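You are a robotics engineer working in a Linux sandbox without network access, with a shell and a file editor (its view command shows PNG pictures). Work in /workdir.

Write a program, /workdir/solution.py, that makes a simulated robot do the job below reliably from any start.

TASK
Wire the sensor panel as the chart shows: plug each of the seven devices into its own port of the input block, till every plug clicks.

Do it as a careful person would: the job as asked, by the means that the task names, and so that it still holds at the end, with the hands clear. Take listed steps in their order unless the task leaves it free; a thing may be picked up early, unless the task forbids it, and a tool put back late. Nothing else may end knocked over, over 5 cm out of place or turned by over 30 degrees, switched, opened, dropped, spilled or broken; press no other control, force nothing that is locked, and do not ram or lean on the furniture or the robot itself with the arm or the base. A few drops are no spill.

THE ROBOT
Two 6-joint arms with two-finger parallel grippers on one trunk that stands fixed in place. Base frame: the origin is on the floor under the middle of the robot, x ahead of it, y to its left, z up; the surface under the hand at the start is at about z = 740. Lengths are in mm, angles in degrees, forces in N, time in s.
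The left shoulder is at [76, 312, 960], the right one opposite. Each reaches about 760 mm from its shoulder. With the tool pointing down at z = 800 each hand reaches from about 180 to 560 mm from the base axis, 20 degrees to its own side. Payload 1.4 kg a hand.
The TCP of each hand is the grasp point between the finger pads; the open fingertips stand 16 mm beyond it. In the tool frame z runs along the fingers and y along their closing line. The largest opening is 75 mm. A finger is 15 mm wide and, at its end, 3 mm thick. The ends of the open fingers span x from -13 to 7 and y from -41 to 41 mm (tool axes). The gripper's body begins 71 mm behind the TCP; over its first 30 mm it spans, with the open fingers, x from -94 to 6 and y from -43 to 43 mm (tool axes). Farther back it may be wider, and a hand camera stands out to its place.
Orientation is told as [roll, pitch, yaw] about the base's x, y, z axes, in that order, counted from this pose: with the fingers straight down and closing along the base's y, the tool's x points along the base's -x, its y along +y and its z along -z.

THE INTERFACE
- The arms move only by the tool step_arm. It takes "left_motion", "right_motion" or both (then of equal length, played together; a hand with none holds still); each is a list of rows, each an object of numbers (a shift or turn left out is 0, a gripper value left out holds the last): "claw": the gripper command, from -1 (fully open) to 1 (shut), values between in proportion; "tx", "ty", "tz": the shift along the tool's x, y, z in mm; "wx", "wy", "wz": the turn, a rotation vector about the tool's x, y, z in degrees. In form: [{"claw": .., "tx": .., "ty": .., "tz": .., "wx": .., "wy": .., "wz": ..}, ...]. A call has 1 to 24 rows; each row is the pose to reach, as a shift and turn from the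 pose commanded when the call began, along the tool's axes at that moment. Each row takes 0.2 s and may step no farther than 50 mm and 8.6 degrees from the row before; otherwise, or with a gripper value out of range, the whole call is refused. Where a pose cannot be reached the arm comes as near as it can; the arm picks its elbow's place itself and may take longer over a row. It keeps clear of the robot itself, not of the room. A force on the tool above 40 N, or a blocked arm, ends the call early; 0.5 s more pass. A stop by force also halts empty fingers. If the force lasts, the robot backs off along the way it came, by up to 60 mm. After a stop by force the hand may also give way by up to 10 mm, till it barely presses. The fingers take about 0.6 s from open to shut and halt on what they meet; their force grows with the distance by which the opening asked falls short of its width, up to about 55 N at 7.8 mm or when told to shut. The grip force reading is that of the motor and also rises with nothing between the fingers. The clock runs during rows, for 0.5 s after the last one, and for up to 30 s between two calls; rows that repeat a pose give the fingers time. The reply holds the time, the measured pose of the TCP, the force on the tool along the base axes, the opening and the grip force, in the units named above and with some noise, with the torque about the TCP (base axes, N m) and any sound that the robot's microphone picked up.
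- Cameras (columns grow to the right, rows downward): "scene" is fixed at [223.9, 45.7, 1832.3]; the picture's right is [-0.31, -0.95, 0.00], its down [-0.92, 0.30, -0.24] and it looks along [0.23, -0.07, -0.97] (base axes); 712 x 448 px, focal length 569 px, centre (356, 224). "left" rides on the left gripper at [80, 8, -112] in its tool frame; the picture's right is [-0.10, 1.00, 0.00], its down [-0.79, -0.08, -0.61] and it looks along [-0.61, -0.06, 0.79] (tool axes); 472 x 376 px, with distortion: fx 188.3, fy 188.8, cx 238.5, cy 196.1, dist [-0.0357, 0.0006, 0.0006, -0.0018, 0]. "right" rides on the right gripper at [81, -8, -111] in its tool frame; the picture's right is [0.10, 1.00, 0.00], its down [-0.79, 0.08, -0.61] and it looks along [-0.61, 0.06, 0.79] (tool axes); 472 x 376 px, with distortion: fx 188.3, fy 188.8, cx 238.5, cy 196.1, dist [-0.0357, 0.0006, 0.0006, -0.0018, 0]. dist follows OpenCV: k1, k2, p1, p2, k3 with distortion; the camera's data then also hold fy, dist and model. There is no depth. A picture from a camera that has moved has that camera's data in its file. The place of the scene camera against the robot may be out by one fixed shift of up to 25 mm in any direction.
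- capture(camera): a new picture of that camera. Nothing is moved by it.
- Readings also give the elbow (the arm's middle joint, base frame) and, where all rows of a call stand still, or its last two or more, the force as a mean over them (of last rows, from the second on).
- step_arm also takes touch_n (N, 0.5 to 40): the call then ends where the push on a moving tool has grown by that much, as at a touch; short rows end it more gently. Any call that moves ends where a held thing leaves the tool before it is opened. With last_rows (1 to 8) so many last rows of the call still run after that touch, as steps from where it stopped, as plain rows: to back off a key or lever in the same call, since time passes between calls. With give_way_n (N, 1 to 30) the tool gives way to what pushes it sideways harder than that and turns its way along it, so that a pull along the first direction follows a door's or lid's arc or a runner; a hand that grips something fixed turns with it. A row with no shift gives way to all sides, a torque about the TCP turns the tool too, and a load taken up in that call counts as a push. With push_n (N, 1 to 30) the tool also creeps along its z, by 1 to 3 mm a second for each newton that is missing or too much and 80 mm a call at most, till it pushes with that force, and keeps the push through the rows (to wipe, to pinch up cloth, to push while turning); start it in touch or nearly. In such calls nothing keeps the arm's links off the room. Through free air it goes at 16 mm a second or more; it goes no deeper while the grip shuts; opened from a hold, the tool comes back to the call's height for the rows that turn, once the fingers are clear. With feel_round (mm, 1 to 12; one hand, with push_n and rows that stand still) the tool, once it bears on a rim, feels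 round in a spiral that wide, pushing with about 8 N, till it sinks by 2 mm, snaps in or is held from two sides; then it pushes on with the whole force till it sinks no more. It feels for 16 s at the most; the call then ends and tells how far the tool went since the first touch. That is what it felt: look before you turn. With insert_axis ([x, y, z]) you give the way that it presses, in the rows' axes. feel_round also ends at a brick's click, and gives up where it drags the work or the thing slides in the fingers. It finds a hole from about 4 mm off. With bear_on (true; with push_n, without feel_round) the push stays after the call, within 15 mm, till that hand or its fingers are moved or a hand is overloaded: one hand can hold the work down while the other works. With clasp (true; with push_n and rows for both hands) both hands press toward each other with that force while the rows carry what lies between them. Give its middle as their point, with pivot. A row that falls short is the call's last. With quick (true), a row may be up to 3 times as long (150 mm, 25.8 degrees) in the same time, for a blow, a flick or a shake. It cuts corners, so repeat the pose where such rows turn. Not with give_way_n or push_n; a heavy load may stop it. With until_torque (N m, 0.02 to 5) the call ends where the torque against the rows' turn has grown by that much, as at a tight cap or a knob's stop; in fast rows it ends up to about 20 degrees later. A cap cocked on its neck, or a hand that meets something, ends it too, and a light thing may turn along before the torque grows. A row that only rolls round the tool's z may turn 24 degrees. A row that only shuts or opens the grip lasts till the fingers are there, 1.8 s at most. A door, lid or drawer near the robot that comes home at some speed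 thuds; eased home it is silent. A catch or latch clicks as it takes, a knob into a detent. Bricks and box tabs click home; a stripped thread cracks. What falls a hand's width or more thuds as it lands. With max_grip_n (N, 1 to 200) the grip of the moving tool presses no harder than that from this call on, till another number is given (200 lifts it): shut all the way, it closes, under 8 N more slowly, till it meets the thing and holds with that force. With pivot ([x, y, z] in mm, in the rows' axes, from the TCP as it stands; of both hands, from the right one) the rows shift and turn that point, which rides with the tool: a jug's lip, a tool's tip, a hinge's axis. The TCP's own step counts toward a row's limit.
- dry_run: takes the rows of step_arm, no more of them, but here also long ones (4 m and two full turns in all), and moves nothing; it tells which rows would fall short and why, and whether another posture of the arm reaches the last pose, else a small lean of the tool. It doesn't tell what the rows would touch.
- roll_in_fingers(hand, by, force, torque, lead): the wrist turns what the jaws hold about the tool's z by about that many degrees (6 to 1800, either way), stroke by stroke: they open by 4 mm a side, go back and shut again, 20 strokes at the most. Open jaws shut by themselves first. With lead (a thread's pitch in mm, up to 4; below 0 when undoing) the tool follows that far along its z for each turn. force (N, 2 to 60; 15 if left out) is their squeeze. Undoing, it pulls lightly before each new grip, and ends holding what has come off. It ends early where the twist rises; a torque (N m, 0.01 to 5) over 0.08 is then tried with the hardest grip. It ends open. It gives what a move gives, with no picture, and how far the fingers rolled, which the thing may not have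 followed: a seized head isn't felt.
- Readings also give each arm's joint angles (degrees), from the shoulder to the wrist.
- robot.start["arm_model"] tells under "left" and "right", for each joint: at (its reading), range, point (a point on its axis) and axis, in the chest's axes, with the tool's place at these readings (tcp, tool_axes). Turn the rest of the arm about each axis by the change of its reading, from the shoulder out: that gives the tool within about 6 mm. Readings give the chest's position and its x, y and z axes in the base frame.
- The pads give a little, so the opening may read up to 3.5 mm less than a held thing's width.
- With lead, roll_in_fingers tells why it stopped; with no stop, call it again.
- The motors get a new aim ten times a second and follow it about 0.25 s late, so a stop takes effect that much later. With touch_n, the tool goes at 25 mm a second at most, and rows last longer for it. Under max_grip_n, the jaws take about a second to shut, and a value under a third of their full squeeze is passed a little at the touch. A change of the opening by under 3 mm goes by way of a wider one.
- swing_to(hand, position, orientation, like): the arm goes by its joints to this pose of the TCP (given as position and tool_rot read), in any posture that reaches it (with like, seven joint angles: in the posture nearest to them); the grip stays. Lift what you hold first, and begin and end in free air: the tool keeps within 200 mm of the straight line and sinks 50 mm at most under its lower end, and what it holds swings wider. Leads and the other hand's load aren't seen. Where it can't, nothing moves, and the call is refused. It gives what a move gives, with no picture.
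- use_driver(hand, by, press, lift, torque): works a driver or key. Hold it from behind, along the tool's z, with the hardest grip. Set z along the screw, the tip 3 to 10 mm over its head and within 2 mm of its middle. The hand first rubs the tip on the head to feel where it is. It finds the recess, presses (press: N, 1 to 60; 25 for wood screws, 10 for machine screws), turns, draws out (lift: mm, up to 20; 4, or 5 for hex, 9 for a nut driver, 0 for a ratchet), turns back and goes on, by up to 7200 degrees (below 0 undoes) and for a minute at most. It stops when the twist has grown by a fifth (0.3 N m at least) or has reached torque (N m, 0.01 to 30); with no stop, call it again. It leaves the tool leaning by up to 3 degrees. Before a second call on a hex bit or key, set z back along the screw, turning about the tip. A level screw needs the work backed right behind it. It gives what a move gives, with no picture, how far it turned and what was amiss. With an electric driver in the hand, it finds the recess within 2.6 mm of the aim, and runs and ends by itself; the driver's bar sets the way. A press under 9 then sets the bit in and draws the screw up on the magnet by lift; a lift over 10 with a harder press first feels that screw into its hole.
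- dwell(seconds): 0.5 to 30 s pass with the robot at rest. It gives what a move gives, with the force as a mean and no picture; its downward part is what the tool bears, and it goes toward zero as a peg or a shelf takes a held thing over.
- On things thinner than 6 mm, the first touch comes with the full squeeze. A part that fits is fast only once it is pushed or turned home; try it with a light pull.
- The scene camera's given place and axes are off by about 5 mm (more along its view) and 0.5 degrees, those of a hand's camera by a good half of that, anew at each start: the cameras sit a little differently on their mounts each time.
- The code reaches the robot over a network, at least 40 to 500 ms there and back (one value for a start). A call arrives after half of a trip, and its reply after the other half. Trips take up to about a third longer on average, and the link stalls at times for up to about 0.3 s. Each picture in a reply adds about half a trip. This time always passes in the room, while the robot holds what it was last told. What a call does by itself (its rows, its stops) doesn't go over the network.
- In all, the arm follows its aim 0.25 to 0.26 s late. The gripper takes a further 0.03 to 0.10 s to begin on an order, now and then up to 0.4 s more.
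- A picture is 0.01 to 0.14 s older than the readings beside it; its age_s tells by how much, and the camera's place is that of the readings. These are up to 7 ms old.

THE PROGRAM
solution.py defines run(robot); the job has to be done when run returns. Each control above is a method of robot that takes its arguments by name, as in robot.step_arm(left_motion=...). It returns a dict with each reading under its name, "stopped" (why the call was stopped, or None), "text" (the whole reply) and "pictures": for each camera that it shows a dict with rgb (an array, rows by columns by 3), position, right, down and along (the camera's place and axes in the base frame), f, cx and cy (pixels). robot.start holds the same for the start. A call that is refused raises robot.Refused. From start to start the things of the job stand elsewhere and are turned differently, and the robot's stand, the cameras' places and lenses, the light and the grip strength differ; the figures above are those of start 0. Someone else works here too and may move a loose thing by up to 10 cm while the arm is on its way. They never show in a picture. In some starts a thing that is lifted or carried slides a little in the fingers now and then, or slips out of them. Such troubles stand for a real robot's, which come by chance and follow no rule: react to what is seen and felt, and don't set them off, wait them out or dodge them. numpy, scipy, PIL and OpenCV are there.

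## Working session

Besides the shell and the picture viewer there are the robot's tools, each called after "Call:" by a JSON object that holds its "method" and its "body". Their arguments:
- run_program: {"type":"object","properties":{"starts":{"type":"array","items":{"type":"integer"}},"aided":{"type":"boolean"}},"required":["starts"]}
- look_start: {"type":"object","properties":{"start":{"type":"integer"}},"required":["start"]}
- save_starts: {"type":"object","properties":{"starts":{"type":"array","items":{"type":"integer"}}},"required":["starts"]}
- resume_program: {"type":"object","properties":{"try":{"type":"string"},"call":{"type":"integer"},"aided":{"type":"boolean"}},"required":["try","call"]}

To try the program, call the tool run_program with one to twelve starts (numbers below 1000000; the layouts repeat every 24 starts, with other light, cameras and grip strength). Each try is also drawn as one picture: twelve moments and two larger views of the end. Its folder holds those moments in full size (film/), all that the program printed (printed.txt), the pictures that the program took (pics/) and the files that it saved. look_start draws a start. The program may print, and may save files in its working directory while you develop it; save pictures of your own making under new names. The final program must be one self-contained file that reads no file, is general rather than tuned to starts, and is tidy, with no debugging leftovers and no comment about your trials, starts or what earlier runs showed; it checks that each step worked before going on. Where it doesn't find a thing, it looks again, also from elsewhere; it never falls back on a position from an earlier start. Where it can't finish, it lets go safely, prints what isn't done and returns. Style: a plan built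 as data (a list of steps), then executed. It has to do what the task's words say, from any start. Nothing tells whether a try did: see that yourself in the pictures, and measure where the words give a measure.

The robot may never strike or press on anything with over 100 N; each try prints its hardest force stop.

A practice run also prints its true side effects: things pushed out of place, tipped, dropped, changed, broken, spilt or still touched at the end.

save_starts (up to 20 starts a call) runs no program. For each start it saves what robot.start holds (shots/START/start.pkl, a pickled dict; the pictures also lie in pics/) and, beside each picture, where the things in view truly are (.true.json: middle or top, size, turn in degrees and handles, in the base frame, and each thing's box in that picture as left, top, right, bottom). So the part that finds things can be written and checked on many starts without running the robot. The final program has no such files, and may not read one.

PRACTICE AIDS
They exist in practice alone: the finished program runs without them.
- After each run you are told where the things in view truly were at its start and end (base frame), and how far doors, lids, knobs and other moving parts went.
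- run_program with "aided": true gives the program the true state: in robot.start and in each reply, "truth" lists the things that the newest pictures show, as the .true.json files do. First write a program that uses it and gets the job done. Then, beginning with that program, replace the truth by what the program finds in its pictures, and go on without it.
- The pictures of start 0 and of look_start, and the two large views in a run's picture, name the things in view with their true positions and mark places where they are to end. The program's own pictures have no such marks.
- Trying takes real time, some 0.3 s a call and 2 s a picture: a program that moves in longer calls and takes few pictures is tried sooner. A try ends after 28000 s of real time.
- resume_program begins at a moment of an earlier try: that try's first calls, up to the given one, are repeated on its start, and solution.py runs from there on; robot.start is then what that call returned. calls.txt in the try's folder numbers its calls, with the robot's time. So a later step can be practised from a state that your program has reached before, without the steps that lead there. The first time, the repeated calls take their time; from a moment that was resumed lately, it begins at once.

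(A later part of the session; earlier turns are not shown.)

```bash
cd /workdir && cat src/k_job.py
```

```text
# ---------------------------------------------------------------- the job

class Setback(Exception):
    """An attempt has failed; the step starts again from what the pictures show."""


class NothingToTake(Setback):
    """The pictures show no plug that will do."""


# Places to look from, for the left hand (the right one mirrors them): yaw, tilt, position.
REST, FIRST_REST = (0, 0, (-200, 430, 230)), (0, 0, (-200, 312, 230))
FIRST_VIEWS = [(45, -5, (-40, 140, 200)), (90, -20, (10, 130, 170)), (0, 10, (-40, 80, 150)), (-40, 40, (-40, 170, 130)),
               (20, 0, (-80, 100, 220)), (60, -10, (0, 60, 210))]
SURVEY = [(-10, 25, (-110, 260, 185)), (70, -20, (-120, 260, 185)), (95, -20, (50, 260, 185)), (-60, 15, (10, 290, 185))]
ARCH_VIEWS = [(-15, 35, (-140, 140, 205))]
WIDE_VIEWS = [(45, 15, (10, 330, 200)), (80, 5, (-120, 330, 200)), (60, -20, (-140, 70, 230)), (-70, -5, (-130, 120, 230)),
              (-20, 15, (-50, 80, 235))]
ATTEMPTS, PATIENCE = 14, 4


def link(links, a, others):
    """The best evidence that a cable joins this plug or socket to one of the others."""
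    return max([0.0] + [links.get(pair, 0.0) for b in others for pair in ((a, b), (b, a))])


def claim(links, plug, plugs):
    """How much another plug needs this one as the other end of its lead. Cables are traced from both ends, which must agree."""
    def mutual(a, b):
        return max(0.0, (links.get((a, b), 0.0) + links.get((b, a), 0.0)) / 2)
    return max([0.0] + [mutual(plug, other) - 0.7 * max(mutual(other, rival) for rival in plugs if rival is not plug)
                        for other in plugs if other is not plug])


def free_end(socket, plugs, links, bystanders):
    """Of these plugs the one, if any, whose cable leads to the socket. It has moved since its lead was lifted."""
    tail, ties = standing(socket).at(PLUG_LENGTH), {}
    for plug in plugs:
        if np.linalg.norm(plug.at(PLUG_LENGTH) - tail) < CABLE_LENGTH:
            unmoved = any(np.linalg.norm(plug.at(30) - other.at(30)) < 10 and plug.axis @ other.axis > 0.9 for other in bystanders)
            outward = unit((plug.at(30) - tail) * [1, 1, 0]) @ plug.axis
            ties[plug] = (0.7 * (link(links, plug, [socket]) - claim(links, plug, plugs)) + plug.score + 0.2 * outward
                          - cdist([tail], plug.cable).min() / 300 - 0.6 * unmoved)
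    note('ties', [(p.at(33).round(), round(t, 2)) for p, t in ties.items()]) #DEV
    likely = [plug for plug in ties if ties[plug] > (0.15 if len(plugs) > 1 else -0.3)]
    return sorted(likely, key=lambda plug: ties[plug] + 2 * min(plug.score, 0.5))[-1:]


def free_leads(plugs, links, sockets):
    """Those of the plugs whose lead has no end in a socket; those whose other end is in sight, if there are any."""
    plugs = [plug for plug in plugs if link(links, plug, sockets) <= max(0.3, link(links, plug, plugs))]
    return [plug for plug in plugs if link(links, plug, plugs) > 0.2] or plugs


def station(arm, yaw, tilt, position):
    return pose(tool_axes(arm.sign * yaw, tilt), np.multiply(position, [1, arm.sign, 1]))


class Job:

    def __init__(self, robot):
        self.arms = {side: Arm(robot, side) for side in ('left', 'right')}
        self.bench = Bench()
        self.views = []
        self.held = None        # the plug in the working hand, in the tool's frame
        self.drawn = []         # the sockets out of which a plug has been drawn again

    def arm_at(self, socket):
        return self.arms['left' if SOCKETS[socket][1] > 0 else 'right']

    # ---- getting about

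    def look(self, arm):
        return arm.look(self.bench.plugged)

    def go(self, arm, goal, gap=None, mate=None, speed=1.0):
        """Takes the hand round the obstacles to the goal; `mate` holds the other end of its lead. Tells whether it got there."""
        path = route(arm, self.bench, goal, gap, self.held, mate)
        arrived = path is not None and not arm.follow(path, gap, speed)['cut']
        if self.held and arm.gap < 1.5:
            self.held = None
            raise Setback('the lead has slipped out of the fingers')
        return arrived

    def rest(self, side):
        arm = self.arms[side]
        goal = station(arm, *(REST if arm.sightings else FIRST_REST))
        if apart(arm.tool(), goal)[0] > 80:
            self.bench.arrange()
            if not self.go(arm, goal):
                arm.line(shifted(arm.tool(), 60 * UP), speed=0.5)
                q = arm.joints_for(goal, arm.rest)
                if not self.go(arm, goal) and q is not None:
                    arm.follow([q])
        return apart(arm.tool(), goal)[0] < 100

    def make_way_for(self, arm):
        self.rest('left' if arm.side == 'right' else 'right')

    def find_panel(self, side):
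        """Learns where the panel is for this arm, and where the fingers are for its camera."""
        arm, views = self.arms[side], []
        for place in FIRST_VIEWS:
            q = arm.joints_for(station(arm, *place), arm.rest)
            if q is None:
                continue
            arm.follow([q], MAX_GAP)
            if not arm.sightings:
                view = arm.snapshot()
                T, share, _ = search_panel(view)
                note('first lock', share, inv(T @ inv(view.told))[:3, 3]) #DEV
                if share < 0.6:
                    continue
                panel = view.told @ inv(T)
                turn = math.degrees(math.atan2(panel[1, 0], panel[0, 0]))
                arm.base = inv(pose(rot(UP, turn), [*panel[:2, 3], TABLE_Z]))
            views.append(self.look(arm))
            if len(arm.sightings) >= 4:
                break
        self.bench.note_table([view for view in views if view.locked])
        return len(arm.sightings) >= 2 and arm.find_fingers(views)

    def survey(self, arm, colours, places):
        """Looks over this arm's side of the table. Gives the loose plugs, and for each the evidence of where its cable ends."""
        bench = self.bench
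        bench.arrange()
        if apart(arm.tool(), station(arm, *places[-1]))[0] < apart(arm.tool(), station(arm, *places[0]))[0]:
            places = places[::-1]
        self.views = []
        for place in places:
            if self.go(arm, station(arm, *place), 0.0 if arm.tool()[2, 3] > 150 else None):
                if arm.gap > 5:
                    arm.grip(0)
                self.views.append(self.look(arm))
        if len(self.views) < 2:
            raise Setback('the hand cannot get to look at the table')
        bench.note_table(self.views)
        area = Bench.CELLS[bench.top & (arm.sign * Bench.CELLS[..., 1] > -40)][:, :2]
        bench.loose[arm.sign], links = [], {}
        for colour in colours:
            plugs = find_plugs(self.views, colour, area, [standing(socket) for socket in bench.plugged])
            sockets = [socket for socket in bench.plugged
                       if colour_of(socket) == colour and not any(socket in pair for pair in bench.arches)]
            ends, names = plugs + [standing(socket) for socket in sockets], plugs + sockets
            for name, plug in zip(names, ends):
                endings, loose_end = trace_cable(self.views, plug, ends)
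                links.update({(name, names[number]): evidence for number, (evidence, _) in endings.items()})
                plug.cable = max(endings.values(), key=lambda ending: ending[0], default=loose_end)[1]
            bench.loose[arm.sign] += plugs
        number = {plug: i for i, plug in enumerate(bench.loose[arm.sign])} #DEV
        note('survey', [(i, p.colour[0], round(p.score, 2), *p.at(33).round().astype(int), round(bearing_of(p.axis)), round(rise_of(p.axis))) for p, i in number.items()], {(number.get(a, a), number.get(b, b)): round(float(v), 2) for (a, b), v in links.items()}) #DEV
        keep_scene(self, arm) #DEV
        return bench.loose[arm.sign], links

    def check_sockets(self, arm):
        """Notes the sockets that the last survey shows empty. If none is, a plug heard to unlatch is that of the latest device."""
        bench = self.bench
        plugged = [socket for socket in bench.plugged if self.arm_at(socket) is arm]
        empty = [socket for socket in plugged if is_missing(self.views, standing(socket))]
        if UNLATCHING in arm.heard and not empty:
            bench.doubtful.update([socket for socket in plugged if socket in DEVICES][-1:])
        arm.heard.discard(UNLATCHING)
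        if bench.doubtful or empty: note('DOUBT', bench.doubtful, 'empty', empty) #DEV
        for socket in empty:
            bench.vacate(socket)

    # ---- handling a plug

    def choose(self, arm, plugs):
        """A plug and the best grip on it. Leads that might slide away go first, then far ones."""
        choices = []
        for plug in plugs:
            self.bench.arrange(but=plug)
            best = None
            for grips in (low_grips, top_grips, turned_grips, cable_grips):
                best = best_grip(arm, self.bench, grips(plug), best.cost if best else 50) or best
            urgency = 5 * plug.score + plug.tip[0] / 30 + 12 * (is_restless(plug) and plug.axis[0] < 0.1)
            choices += [(best.cost - urgency, plug, best)] if best else []
        note('choices', [(p.at(33)[:2].round(), g.way, round(g.cost, 1)) for _, p, g in choices]) #DEV
        if not choices:
            raise NothingToTake('no plug can be taken')
        note('chosen', min(choices, key=lambda choice: choice[0])[2].way) #DEV
        return min(choices, key=lambda choice: choice[0])[1:]

    def refit(self, arm, plug, grip, earlier_views):
        """Looks at the plug again, and gives the grip as it has to be now."""
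        view = self.look(arm)
        if earlier_views:
            seen = fit_plug(earlier_views + [view] * 3, plug, 2.5, 6)
        else:
            seen = slide_plug(view, plug, unit([plug.axis, np.cross(plug.axis, UP)]), [3.0, 3.0], turn=6.0)
        note('refit', seen.at(30) - plug.at(30), round(bearing_of(seen.axis) - bearing_of(plug.axis)), round(rise_of(seen.axis)), round(seen.score, 2), round(plug_score([view], seen), 2)) #DEV
        if plug_score([view], seen) < 0.2:
            if grip.plug is plug:
                self.bench.bystanders += [plug] * (plug.score < 0.45)
                raise Setback('the plug is not where it was')
            return grip
        R = Rotation.align_vectors([seen.axis], [plug.axis])[0].as_matrix()
        change = pose(R, seen.tip - R @ plug.tip) if grip.plug is plug else np.eye(4)
        plug.tip, plug.axis = seen.tip, seen.axis
        return replace(grip, tool=change @ grip.tool)

    def pick(self, arm, plug, grip):
        """Takes the plug and lifts it."""
        bench, on_plug = self.bench, grip.plug is plug
        bench.arrange()
        bench.failed_grips.append(grip.tool)
        if not self.go(arm, shifted(grip.tool, ABOVE_PLUG * UP), grip.gap):
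            raise Setback('the way to the plug is blocked')
        grip = self.refit(arm, plug, grip, self.views)
        if not arm.line(shifted(grip.tool, 14 * UP), speed=0.4):
            raise Setback('the plug is out of reach')
        grip = self.refit(arm, plug, grip, [])
        arm.settle(shifted(grip.tool, 12 * UP), PAD, [2.5, 2.5, 6], 2)
        held = self.between_fingers(arm, grip, 2.0 * on_plug, self.touch_down(arm, grip.tool))
        arm.send([arm.leaning(arm.tool(), PAD, -1.5 * UP)] * 3, 0)
        arm.line(shifted(arm.tool(), 30 * UP), speed=0.5, gap=0)
        if on_plug:
            held = self.check_hold(arm, held)
        elif arm.gap < 1.5:
            raise Setback('the cable is not in the fingers')
        bench.failed_grips.pop()
        bench.lift(plug)
        self.held = held

    def touch_down(self, arm, goal):
        """Lowers the hand to the goal, and on till the fingertips bear on the table if that is near. Tells whether it is."""
        spare = fingertip_height(goal, arm.gap)
        for deeper in spare + np.array([5, 10, 15]) if spare < 7 else [1]:
            if not arm.line(shifted(goal, -deeper * UP), speed=0.1, free=False):
                arm.line(shifted(goal, -spare * (spare < 7) * UP), speed=0.1, free=False)
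            if arm.tool()[2, 3] > goal[2, 3] - deeper + 3.5:
                break
        return spare < 7

    def between_fingers(self, arm, grip, doubt, on_table):
        """Looks at the plug between the open fingers. Gives the pose in the tool's frame that it will have when they close."""
        view, plug = self.look(arm), grip.plug
        T = arm.tool()
        note('at grip, tool off', T[:3, 3] - grip.tool[:3, 3], 'tips', fingertip_height(T, arm.gap).round(1)) #DEV
        if T[2, 3] > grip.tool[2, 3] + 6.5:
            raise Setback('a finger stands on something')
        if doubt:
            seen = slide_plug(view, plug, unit([plug.axis, np.cross(plug.axis, UP)]), [doubt, 2.0], turn=doubt)
            plug = seen if seen.score > 0.2 else plug
        if on_table:        # the touch tells the hand's height better than the pictures do
            T = shifted(T, -0.8 * np.clip(fingertip_height(T, arm.gap), -7, 3) * UP)
        lying = moved(plug, inv(T))
        axis = unit(lying.axis * [1, 0, 1])
        held = Plug(plug.colour, lying.at(grip.back) * [1, 0, 1] + grip.back * axis, axis)
        note('held back', round((held.tip - PAD) @ axis, 1), 'deep', round(np.cross(axis, held.tip - PAD)[1], 1), 'side', lying.at(grip.back)[1].round(1), 'lean', round(math.degrees(math.atan2(axis[0], axis[2]))), 'score', round(plug.score, 2)) #DEV
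        truth('lying', arm, held) #DEV
        return held

    def check_hold(self, arm, held):
        """Looks how far the plug has slid along its axis; fails if it is not in the fingers."""
        view = self.look(arm)
        T = view.T @ inv(arm.mount)
        seen = moved(slide_plug(view, moved(held, T), (T[:3, :3] @ held.axis)[None], [5.0]), inv(T))
        note('hold gap', arm.gap, 'slide', round((seen.tip - held.tip) @ held.axis, 1), 'score', round(seen.score, 2), 'tip', seen.tip) #DEV
        truth('hold', arm, seen) #DEV
        if not 10 < arm.gap < 18.5:
            raise Setback('the plug is not in the fingers')
        return seen if seen.score > 0.25 else replace(held, score=seen.score)

    def pull_out(self, arm, socket):
        """Takes hold of the plug that stands in the socket and draws it out."""
        bench, plug, axis = self.bench, standing(socket), rot([0, 1, 0], PUSH_LEAN - 2) @ UP
        held = Plug(plug.colour, PAD + GRIP_BACK * axis, axis)
        note('PULL OUT', socket) #DEV
        bench.arrange(vacant=socket)
        yaws = [yaw for yaw, _ in approaches(arm, bench, held, socket)]
        yaws.sort(key=lambda yaw: sum(apart(T, upright(held, yaw, plug.tip))[1] < 22 for T in bench.failed_grips))
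        bench.arrange()
        for yaw in yaws[:3]:
            goal = upright(held, yaw, plug.tip)
            if self.go(arm, backed_off(goal, yaw), OPEN_GAP):
                break
        else:
            raise Setback('the way to the plug is blocked')
        self.look(arm)
        arm.line(goal, speed=0.3, free=False)
        self.look(arm)
        arm.settle(goal, PAD, [2, 2, 2], 2)
        held = self.between_fingers(arm, Grip(plug, GRIP_BACK, goal), 0, False)
        arm.grip(0)
        if arm.gap < 10:
            bench.vacate(socket)
            raise Setback('the socket is empty')
        if arm.gap > HOLD_GAP + 0.9:
            bench.failed_grips.append(goal)
            self.let_go(arm, yaw)
            raise Setback('a cable is caught with the plug')
        if not Fitting(arm, bench, held, yaw, socket).withdraw():
            bench.doubtful.discard(socket)
            raise Setback('the plug is fast after all')
        self.held = self.check_hold(arm, held)
        bench.vacate(socket)

    def lay_out(self, arm, socket):
        """Lets the lead's free end dangle, and sets it down where the way to the socket will leave it easy to take."""
        watch('picked', self, arm) #DEV
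        goal = hang_pose(arm, self.bench, self.held, socket)
        if goal is not None and self.go(arm, goal):
            watch('hung', self, arm) #DEV
            arm.line(shifted(goal, -75 * UP), speed=0.2)
            watch('sunk', self, arm) #DEV

    def insert(self, arm, socket, mate, gap):
        """Carries the held plug, which the fingers closed on to this gap, to the socket, pushes it home and lets go of it."""
        bench, mouth, taken = self.bench, SOCKETS[socket], self.held
        for yaw, give in approaches(arm, bench, taken, socket)[:3]:
            if self.go(arm, upright(taken, yaw, mouth + ABOVE_SOCKET * UP, give), mate=mate, speed=0.6):
                break
        else:
            raise Setback('the way to the socket is blocked')
        watch('hover', self, arm) #DEV
        held = self.held = self.check_hold(arm, taken)
        if arm.gap < gap - 0.35 or held.score < 0.1 or not -2.7 < back_of(held) - back_of(taken) < 1.8:
            raise Setback('the plug has moved in the fingers')
        arm.heard.discard(LATCHING)
        fitting = Fitting(arm, bench, held, yaw, socket)
        latched = fitting.find_mouth(give) and fitting.push_home()
        if not latched and fitting.withdraw() and arm.gap > 10:
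            raise Setback('the plug does not go in')
        bench.plugged.append(socket)
        self.let_go(arm, yaw)
        if not latched:
            bench.doubtful.add(socket)
            raise Setback('the plug has not clicked, and has not come back with the hand')

    def let_go(self, arm, yaw):
        """Leaves a plug that stands in a socket."""
        self.held = None
        arm.grip(RELEASE_GAP)
        any(arm.line(backed_off(arm.tool(), yaw, *retreat), speed=0.5) for retreat in RETREATS)

    def put_away(self, arm, mate=None):
        """Lays whatever the hand holds on the table, and lets go; `mate` holds the lead's other end, if any does."""
        if self.held and arm.gap > 1.5:
            spots = tethered_spots(arm, mate, range(42, -40, -13)) if mate else open_spots(arm, arm.tool()[:3, 3])
            goal = lay_down_pose(arm, self.bench, self.held, spots)
            path = None if goal is None else route(arm, self.bench, shifted(goal, 25 * UP), None, self.held, mate)
            if path is not None and not arm.follow(path, speed=0.6)['cut']:
                arm.line(goal, speed=0.3, free=False)
        self.held = None
        arm.grip(OPEN_GAP)
        arm.line(shifted(arm.tool(), 45 * UP), speed=0.5)

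    # ---- steps

    def plug_in(self, arm, pair, places):
        """Sets one plug of a pair's lead: a doubtful one, else the device's, else the port's."""
        bench, colour = self.bench, colour_of(pair[0])
        colours = {colour_of(device) for device, port in WIRING if self.arm_at(device) is arm and port not in bench.plugged}
        plugs, links = self.survey(arm, sorted(colours | {colour}), places + ARCH_VIEWS * (pair[0] in bench.plugged))
        self.check_sockets(arm)
        socket, mate = sorted(pair, key=lambda socket: (socket not in bench.doubtful, socket in bench.plugged))
        mate = mate if mate in bench.plugged else None
        if bench.is_fast(socket):
            return
        note('=== STEP', [socket]) #DEV
        try:
            if socket in bench.doubtful:
                self.pull_out(arm, socket)
                self.drawn.append(socket)
                if not mate and self.drawn.count(socket) % 2 == 0:
                    raise Setback('the lead has to lie another way')
            else:
                wanted = [plug for plug in plugs if plug.colour == colour]
                wanted = free_end(mate, wanted, links, bench.bystanders) if mate else free_leads(wanted, links, bench.plugged)
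                self.pick(arm, *self.choose(arm, wanted))
            gap = arm.gap
            if not fits_socket(self.held):
                raise Setback('the grip is not fit for a socket')
            if not mate:
                socket, bench.bystanders = pair[0], list(plugs)
                self.lay_out(arm, socket)
            self.insert(arm, socket, mate, gap)
        except Setback:
            note('SETBACK', socket, _why()) #DEV
            self.put_away(arm, mate)
            raise
        if mate:
            bench.arches[pair] = arch(*map(standing, pair))

    def connect(self, *pair):
        """Joins a device to its port. If the lead's second end proves too hard to get, the first is drawn out to begin afresh."""
        arm, bench = self.arm_at(pair[0]), self.bench
        trouble, unseen = 0, False
        for _ in range(ATTEMPTS):
            if all(map(bench.is_fast, pair)) and UNLATCHING not in arm.heard:
                break
            if not trouble:
                bench.forget_tries()
            self.make_way_for(arm)
            try:
                self.plug_in(arm, pair, SURVEY + WIDE_VIEWS * unseen)
                trouble, unseen = 0, False
            except Setback as setback:
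                print(f'{pair[0]} to port {pair[1]}: {setback}.')
                unseen = isinstance(setback, NothingToTake)
                trouble += 2 if unseen else 1
            ends = [socket for socket in pair if socket in bench.plugged]
            if trouble >= PATIENCE and len(ends) == 1 and bench.is_fast(ends[0]):
                trouble, unseen = 0, False
                bench.doubtful.update(ends)
            elif trouble >= PATIENCE and unseen:
                break
        return all(map(bench.is_fast, pair))

    def inspect(self, side):
        """Looks whether the plugs on this side are still in their sockets."""
        arm = self.arms[side]
        self.make_way_for(arm)
        try:
            self.survey(arm, [], SURVEY + ARCH_VIEWS)
        except Setback:
            return False
        self.check_sockets(arm)
        return True

    def relay(self, side):
        """If the other arm lacks a lead and this one has it, lays it in front of the panel on the other's side."""
        arm, bench = self.arms[side], self.bench
        lacking = {colour_of(device) for device, port in WIRING
                   if self.arm_at(device) is not arm and not {device, port} & set(bench.plugged)}
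        for _ in range(3 if lacking else 0):
            self.make_way_for(arm)
            try:
                plugs, links = self.survey(arm, sorted(lacking), SURVEY + WIDE_VIEWS)
                self.pick(arm, *self.choose(arm, free_leads(plugs, links, bench.plugged)))
                goal = lay_down_pose(arm, bench, self.held, relay_spots(arm))
                if goal is None or not any(self.go(arm, shifted(goal, [0, 190 * arm.sign, height])) for height in (250, 170)):
                    raise Setback('the way to the other side is blocked')
                if arm.line(shifted(goal, 25 * UP), speed=0.4) and arm.line(goal, speed=0.3, free=False):
                    self.held = None
                    self.put_away(arm)
                    return True
                raise Setback('the lead could not be laid down')
            except NothingToTake:
                break
            except Setback as setback:
                note('SETBACK', 'relay', setback) #DEV
                print(f'Passing a lead across: {setback}.')
                self.put_away(arm)
        return not lacking


SIDES = ['left', 'right']
CLEAR = [(Job.rest, side) for side in SIDES]
FIND = [(step, side) for side in SIDES for step in (Job.find_panel, Job.rest)]
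WIRE = [(Job.connect, device, port) for device, port in WIRING] + CLEAR
RELAY = [(Job.relay, side) for side in SIDES]
INSPECT = [(Job.inspect, side) for side in SIDES]
PLAN = CLEAR + FIND + WIRE + RELAY + WIRE + INSPECT + WIRE      # a step that has nothing left to do moves nothing


def run(robot):
    job = Job(robot)
    for step, *arguments in PLAN:
        note('=== STEP', step.__name__, arguments) #DEV
        if not step(job, *arguments) and step is Job.find_panel:
            print('The panel was not found.')
            break
    lacking = [f'{device} to port {port}' for device, port in WIRING if not all(map(job.bench.is_fast, (device, port)))]
    print('Not done: ' + ', '.join(lacking) if lacking else 'All fourteen plugs have clicked.')
```

```bash
cd /workdir && cat src/i_planning.py
```

```text
# ---------------------------------------------------------------- choosing grips and ways

OPEN_GAP, NARROW_GAP, HOLD_GAP, RELEASE_GAP = 32.0, 24.0, 14.0, 28.0
GRIP_BACK = 34.0        # the pads go so far behind a plug's tip
SLOPES = [59, 63, 67, 72, 77, 83]       # of the fingers to the table; at less, the gripper's body meets it
PUSH_LEAN = 57.0        # a plug that leans more in the fingers is turned to this, lest the camera meet the panel
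LIGHT_GRIP, TOUCH, RUB, WIGGLE, PUSH, HARD_PUSH = 1.0, 3.5, 2.0, 4.0, 20.0, 28.0      # forces
ABOVE_PLUG, ABOVE_SOCKET = 45.0, 22.0
RETREATS = [(35, 15), (28, 0), (25, 35), (15, 20), (0, 40)]       # back and up, from a plug in a socket
TETHER, CARRY_HEIGHT = 210.0, 190.0     # for the tail of a plug whose lead is plugged in at the other end
HANG_RADIUS, HANG_HEIGHT = 250.0, 345.0      # of a lead's free end about the socket of its other end


@dataclass
class Grip:
    plug: Plug              # for a grip on the cable: a plug in line with the cable at that place
    back: float             # how far behind the plug's tip the pads are
    tool: np.ndarray
    gap: float = OPEN_GAP
    cost: float = 0.0
    way: object = None #DEV


def moved(plug, T):
    return Plug(plug.colour, placed(T, plug.tip), T[:3, :3] @ plug.axis, plug.score)


def laden_balls(held):
    backs = np.arange(5, PLUG_LENGTH, 8)
    return np.vstack([hand_balls(HOLD_GAP), np.c_[held.at(backs), plug_radius(backs) - 3]])


def fingertip_height(T, gap):
    balls = hand_balls(round(gap))
    return placed(T, balls[balls[:, 2] > 12, :3])[:, 2].min()


def grip_on(plug, back, lean, roll, skew, gap):
    """`lean` lies between fingers and plug, with the camera on the nose's side; `roll` is about the plug, `skew` across it."""
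    closing = rot(plug.axis, roll) @ unit(np.cross(plug.axis, UP))
    over = np.cross(closing, plug.axis)
    c, s = math.cos(math.radians(lean)), math.sin(math.radians(lean))
    R = rot(over, skew) @ np.stack([s * plug.axis + c * over, closing, c * plug.axis - s * over], 1)
    lowest = fingertip_height(pose(R, plug.at(back) - R @ PAD), gap)
    return Grip(plug, back, pose(R, plug.at(back) - min(lowest, 2.5) * over - R @ PAD), gap, (min(lowest, 0) / 1.5) ** 2)


def lean_of(held):
    """The angle between the fingers and the held plug; below zero if the camera is on the cable's side."""
    return math.degrees(math.atan2(held.axis[0], held.axis[2]))


def back_of(held):
    """How far behind the held plug's tip the pads are."""
    return (held.tip - PAD) @ held.axis


def swivelled(held, lean):
    """The held plug, turned between the pads."""
    axis = rot([0, 1, 0], lean) @ UP
    return Plug(held.colour, held.at(back_of(held)) + back_of(held) * axis, axis)


def fits_socket(held):
    """Whether the pads are on the plug's body, and the fingers at an angle that leaves them room at a socket."""
    return BODY_FROM + 4 < back_of(held) < BODY_TO + 3 and 35 < lean_of(held) < 82


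def low_grips(plug):
    """Grips that leave the hand clear of the panel when the plug points down."""
    for slope, roll, skew, gap in grid(SLOPES, [0, -8, 8], [0, -10, 10], [OPEN_GAP, NARROW_GAP]):
        lean = slope + rise_of(plug.axis)
        if 45 < lean < 80:
            grip = grip_on(plug, GRIP_BACK, lean, roll, skew, gap)
            grip.cost += (max(lean - PUSH_LEAN, 0) / 7) ** 2 + (roll / 7) ** 2 + (skew / 7) ** 2
            grip.cost += 2 * (gap < OPEN_GAP) + (rise_of(plug.axis) / 20) ** 2
            grip.way = np.array([lean, roll, skew, gap]).round() #DEV
            yield grip


def top_grips(plug, back=GRIP_BACK, gaps=(OPEN_GAP, NARROW_GAP, 20.0), turned=0, cost=12.0):
    """Grips from above. They need little room, but serve only to lay the plug elsewhere."""
    for slope, roll, skew, gap in grid([70, 85, 100, 120], [0, -15, 15, -35, 35], [0, -20, 20], gaps):
        grip = grip_on(plug, back, slope + rise_of(plug.axis) * (-1 if turned else 1), roll, turned + skew, gap)
        grip.cost += cost + ((slope - 80) / 22) ** 2 + (roll / 12) ** 2 + (skew / 14) ** 2 + (OPEN_GAP - gap) / 5
        grip.way = np.array([slope, roll, turned + skew, gap, back]).round() #DEV
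        yield grip


def turned_grips(plug):
    """Grips from above for a plug that points away from the robot."""
    return top_grips(plug, turned=180, cost=15.0)


def cable_grips(plug):
    """Grips on the cable, where it lies on the table."""
    for i, turned in itertools.product(range(2, min(len(plug.cable) - 2, 20), 3), (0, 180)):
        back, axis = PLUG_LENGTH + CABLE_STEP * i, unit(plug.cable[i - 2] - plug.cable[i + 2])
        if plug.cable[i, 2] < 12 and PANEL.distance(plug.cable[i:i + 1])[0] > 10:
            yield from top_grips(Plug(plug.colour, plug.cable[i] + back * axis, axis), back, [NARROW_GAP], turned, 24 + i / 2)


def best_grip(arm, bench, grips, limit):
    """The cheapest of these grips that the arm reaches and that costs less than the limit, or None."""
    grips, best = [grip for grip in grips if grip.cost < limit], None
    for gap in {grip.gap for grip in grips}:
        some = [grip for grip in grips if grip.gap == gap]
        costs = np.max([bench.crowding([shifted(grip.tool, height * UP) for grip in some], hand_balls(opening), [5, 6, 4])
                        for height, opening in ((0, gap), (0, HOLD_GAP + 4), (20, gap))], 0)
        beside = bench.bendable.query([placed(grip.tool, PAD + [[0, -10, 0], [0, 10, 0]]) for grip in some])[0].min(1)
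        for grip, cost in zip(some, costs + 6 * ramp(-beside, -13, -7)):      # a cable beside the plug might be pinched with it
            tried = np.reshape([apart(T, grip.tool) for T in bench.failed_grips], (-1, 2))
            grip.cost += cost + (np.exp(-(tried[:, 0] / 14) ** 2) * (2 + 7 * np.exp(-(tried[:, 1] / 20) ** 2))).sum()
    for grip in sorted(grips, key=lambda grip: grip.cost)[:70]:
        if grip.cost > limit:
            break
        q = arm.joints_for(grip.tool, arm.rest)
        if q is not None:
            grip.cost += (max(60 - q[2], 0) / 12) ** 2
            if grip.cost < limit and arm.joints_for(shifted(grip.tool, ABOVE_PLUG * UP), q) is not None:
                best, limit = grip, grip.cost
    return best


def open_spots(arm, here):
    """Where a free lead's plug, now here, might be laid: middles, headings, costs, and from where the lead is dragged to them."""
    x, y, pointing = grid(np.arange(-130, 100, 32), np.arange(230, 431, 33), [200, 230, 260]).T
    middles = np.c_[x, arm.sign * y, 0 * x]
    costs = ((pointing - 240) / 60) ** 2 + ((y - 280) / 120) ** 2 + np.linalg.norm((middles - here)[:, :2], axis=1) / 50
    costs += (np.minimum(x + 50, 0) / 35) ** 2      # the slack may push the other plug toward the table's near edge
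    return middles, arm.sign * pointing, costs, here


def tethered_spots(arm, socket, curls=(42,)):
    """The same for a lead whose cable arches from the socket to the table and curls on from there, best by 42 degrees."""
    bearing, curl = grid(np.arange(39, 160, 6), curls).T
    pointing = arm.sign * (bearing + curl)
    middles = SOCKETS[socket] + 130 * heading(arm.sign * bearing) + 61 * heading(pointing)
    costs = ((bearing - 87) / 35) ** 2 + ((curl - 42) / 12) ** 2
    return middles, pointing, costs, SOCKETS[socket] + HANG_RADIUS * unit(middles - SOCKETS[socket])


def relay_spots(arm):
    """The same for a lead that the other arm is to have: in front of the panel, on that arm's side."""
    x, y, pointing = grid([-175, -160, -145], np.arange(0, 181, 30), [230, 260]).T
    middles = np.c_[x, -arm.sign * y, 0 * x]
    return middles, arm.sign * pointing, ((y - 180) / 60) ** 2, middles


def free_places(arm, bench, held, spots, ways):
    """The held plug as it would lie at those spots where the table is free, best first. `ways` (slope, skew) are grips that need room."""
    middles, pointing, costs, origins = spots
    middles, axes = middles * [1, 1, 0] + REST_HEIGHT * UP, heading(pointing)
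    costs = costs + (np.maximum(middles[:, 0], 0) / 30) ** 2      # far off, the wrist can't bend to a plug that points back
    costs = costs + 8 * np.exp(-(cdist(middles, bench.tried_places) / 35) ** 2).sum(1)
    spine = middles[:, None] + np.array([-20, 0, 25, 50])[:, None] * axes[:, None]
    for spare, weight in ((bench.lookup(bench.from_edge, spine) - 10, 12), (bench.movable.query(spine)[0] - 12, 12),
                          (bench.bendable.query(spine)[0], 4)):
        costs = costs + weight * np.maximum(1 - spare.min(1) / 30, 0) ** 2
    trail = np.hstack([spine, np.linspace(middles, np.broadcast_to(origins, middles.shape) * [1, 1, 0] + REST_HEIGHT * UP, 6, axis=1)])
    costs = costs + 25 * np.maximum(1 - bench.restless.query(trail)[0].min(1) / 55, 0) ** 2
    costs = costs + 1.5 * (bench.bendable.query(trail[:, 5:])[0] < 15).sum(1)
    plugs = [Plug(held.colour, middle + GRIP_BACK * axis, axis) for middle, axis in zip(middles, axes)]
    tools = [[grip_on(plug, GRIP_BACK, slope, 0, skew, OPEN_GAP).tool for plug in plugs] for slope, skew in ways]
    costs = costs + np.max([bench.crowding(poses, hand_balls(NARROW_GAP), [12, 16, 4]) for poses in tools], 0)
    places = []
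    for index in np.argsort(costs):
        q = arm.joints_for(tools[0][index], arm.rest, margin=6.0)
        if q is not None and all(arm.joints_for(shifted(poses[index], 30 * UP), q, margin=6.0) is not None for poses in tools):
            places.append((costs[index] + (max(65 - q[2], 0) / 12) ** 2, plugs[index]))
        if len(places) == 25 or len(places) > 10 and costs[index] > min(places, key=lambda place: place[0])[0] + 6:
            break
    note('best place cost', round(min([place[0] for place in places] + [99]), 1)) #DEV
    return [plug for _, plug in sorted(places, key=lambda place: place[0])]


def lay_down_pose(arm, bench, held, spots):
    """The tool's pose that puts the held plug where it can be taken again, or None."""
    lean, back = lean_of(held), back_of(held)
    slope, skew = float(np.clip(lean % 180, 75, 100)), 180 * (lean < 0)
    for plug in free_places(arm, bench, held, spots, [(slope, skew), (70, 0)]):
        for height in (2, 10, 20, 35):
            T = shifted(grip_on(plug, back, slope, 0, skew, OPEN_GAP).tool, height * UP)
            if bench.room([T], hand_balls(OPEN_GAP))[0, 0] > 2 and arm.joints_for(T, arm.rest) is not None:
                note('place', plug.at(33).round(), round(bearing_of(plug.axis)), 0) #DEV
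                bench.tried_places = np.vstack([bench.tried_places, plug.at(GRIP_BACK)])
                return T
    return None


def hang_pose(arm, bench, held, socket):
    """The tool's pose that lets the lead's free end dangle beyond the place where it is to lie, or None."""
    for plug in free_places(arm, bench, held, tethered_spots(arm, socket), [(70, 0)]):
        for radius, give in itertools.product((HANG_RADIUS, HANG_RADIUS - 45), (0, -20, -40, -60)):
            over = SOCKETS[socket] + radius * unit((plug.at(GRIP_BACK) - SOCKETS[socket]) * [1, 1, 0])
            R = upright(held, -10 * arm.sign, over, give)[:3, :3]
            tail = over * [1, 1, 0] + [-25 + 0.3 * give, 0, HANG_HEIGHT]
            T = pose(R, tail - R @ held.at(PLUG_LENGTH))
            q = arm.joints_for(T, arm.rest, margin=12.0)
            sunk = None if q is None else arm.joints_for(shifted(T, -75 * UP), q, margin=8.0)
            if sunk is not None and min(arm.room(q), arm.room(sunk)) > 18:
                note('hang for', plug.at(33).round(), 'radius', radius, 'give', give, q.round()) #DEV
                return T
    return None


def upright(held, yaw, tip, give=0.0):
    """The tool's pose that points the held plug down at `tip`; `give` lowers the camera's side by so many degrees."""
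    R = tool_axes(yaw, 60)
    R = rot(R[:, 1], -give) @ Rotation.align_vectors([-UP], [R @ held.axis])[0].as_matrix() @ R
    return pose(R, tip - R @ held.tip)


def backed_off(T, yaw, back=35, up=15):
    return shifted(T, up * UP - back * heading(yaw))


def least_give(bench, held, yaw, mouth):
    """How far the held plug has to slant at the socket's mouth for the hand to keep clear of the panel, and the cost."""
    gives = np.array([0.0] if lean_of(held) < PUSH_LEAN + 5 else [0.0, -3, -6, -9, -12])
    poses = [upright(held, yaw, mouth - 5 * UP, give) for give in gives]
    costs = bench.crowding(poses, hand_balls(HOLD_GAP), [11, 9, 14]) + (gives / 5) ** 2
    return gives[costs.argmin()], costs.min()


def approaches(arm, bench, held, socket):
    """The ways (yaw, give) in which the hand can set the held plug into the socket and push it home, cheapest first."""
    mouth, seat, choices = SOCKETS[socket], standing(socket).tip, []
    turned = held if lean_of(held) < PUSH_LEAN + 5 else swivelled(held, PUSH_LEAN)
    for yaw in np.arange(-110, 111, 5.0):
        give, cost = least_give(bench, held, yaw, mouth)
        hover, pushed = upright(held, yaw, mouth + ABOVE_SOCKET * UP, give), upright(turned, yaw, seat, give=3)
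        q = arm.joints_for(pushed, arm.rest, margin=5.0)
        if q is not None and all(arm.joints_for(T, q) is not None for T in (hover, shifted(hover, -28 * UP))):
            leaving = [upright(turned, yaw, seat), backed_off(upright(turned, yaw, seat), yaw)]
            cost += bench.crowding([hover, pushed], hand_balls(HOLD_GAP), [9, 9, 14]).sum()
            cost += bench.crowding(leaving, hand_balls(RELEASE_GAP), [6, 6, 8]).max() + 4 * (arm.joints_for(leaving[1], q) is None)
            cost += (max(18 - arm.room(q + arm.bend(q, turned.tip, -PUSH * UP)), 0) / 5) ** 2
            choices.append((cost + ((yaw + 20 * arm.sign) / 60) ** 2, yaw, give))
    note('yaws', [(int(y), int(g), round(c, 1)) for c, y, g in sorted(choices)[:6]]) #DEV
    return [choice[1:] for choice in sorted(choices)]


def strain(tails, mate):
    """Prices the places of a plug's tail where its cable is taut, or so low and slack that it may wind round the mate."""
    span = np.linalg.norm(tails - standing(mate).at(PLUG_LENGTH), axis=1)
    return (np.maximum(span - TETHER, 0) / 10) ** 2 + (np.maximum(CARRY_HEIGHT - tails[:, 2], 0) / 60) ** 2


def route(arm, bench, goal, gap, held, mate):
    """Joint waypoints to the goal, or None: straight, by way of a place over each end, or else in the bow that the joints make."""
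    balls = laden_balls(held) if held else hand_balls(max(gap or 0, 2 * round(arm.gap / 2)))

    def leg(A, B):
        poses = glide(A, B, 22, 10)
        pull = strain(np.array([placed(T, held.at(PLUG_LENGTH)) for T in poses]), mate) if mate else 0
        return apart(A, B)[0] / 60 + (bench.crowding(poses, balls, [14, 12, 16]) + pull).sum()

    def ways_out(T):
        back = unit(np.cross(UP, T[:3, 1]))
        places = [shifted(T, height * UP + aside) for height in (0, 40, 85, 130, 175) if T[2, 3] + height < 290 or not height
                  for aside in (np.zeros(3), 60 * back, [-70, 0, 0], [-140, 0, 0])]
        return [(leg(T, place), place) for place in places if arm.joints_for(place, arm.rest) is not None] or [(0, T)]

    def walk(stops):
        path = [arm.q]
        for A, B in zip(stops, stops[1:]):
            part = arm.straight(A, B, path[-1])
            if part is None:
                return None
            path += part
        return path[1:]

    postures = [q for q in (arm.joints_for(goal, near, margin=2.5) for near in (arm.rest, arm.q)) if q is not None]
    if not postures:
        return None
    start, halfway = arm.tool(), arm.tool((arm.q + postures[-1]) / 2)
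    least_cost, best_cost, best = apart(start, goal)[0] / 60, leg(start, goal), walk([start, goal])
    if best and best_cost < least_cost + 1.5:
        return best
    best_cost = best_cost if best else math.inf
    pairs = [(a + b, apart(A, B)[0] / 60, A, B) for (a, A), (b, B) in itertools.product(ways_out(start), ways_out(goal))]
    for ends, length, A, B in sorted(pairs, key=lambda pair: pair[0] + pair[1])[:150]:
        if ends + length > best_cost:
            break
        cost = ends + leg(A, B)
        path = walk([start, A, B, goal]) if cost < best_cost - 0.3 else None
        if path:
            best_cost, best = cost, path
    note('route cost', round(best_cost, 1), 'length', round(apart(start, goal)[0] / 60, 1)) #DEV
    if not best and leg(start, halfway) + leg(halfway, goal) < least_cost + 5:
        best = walk([start, halfway, goal])
    return best
```

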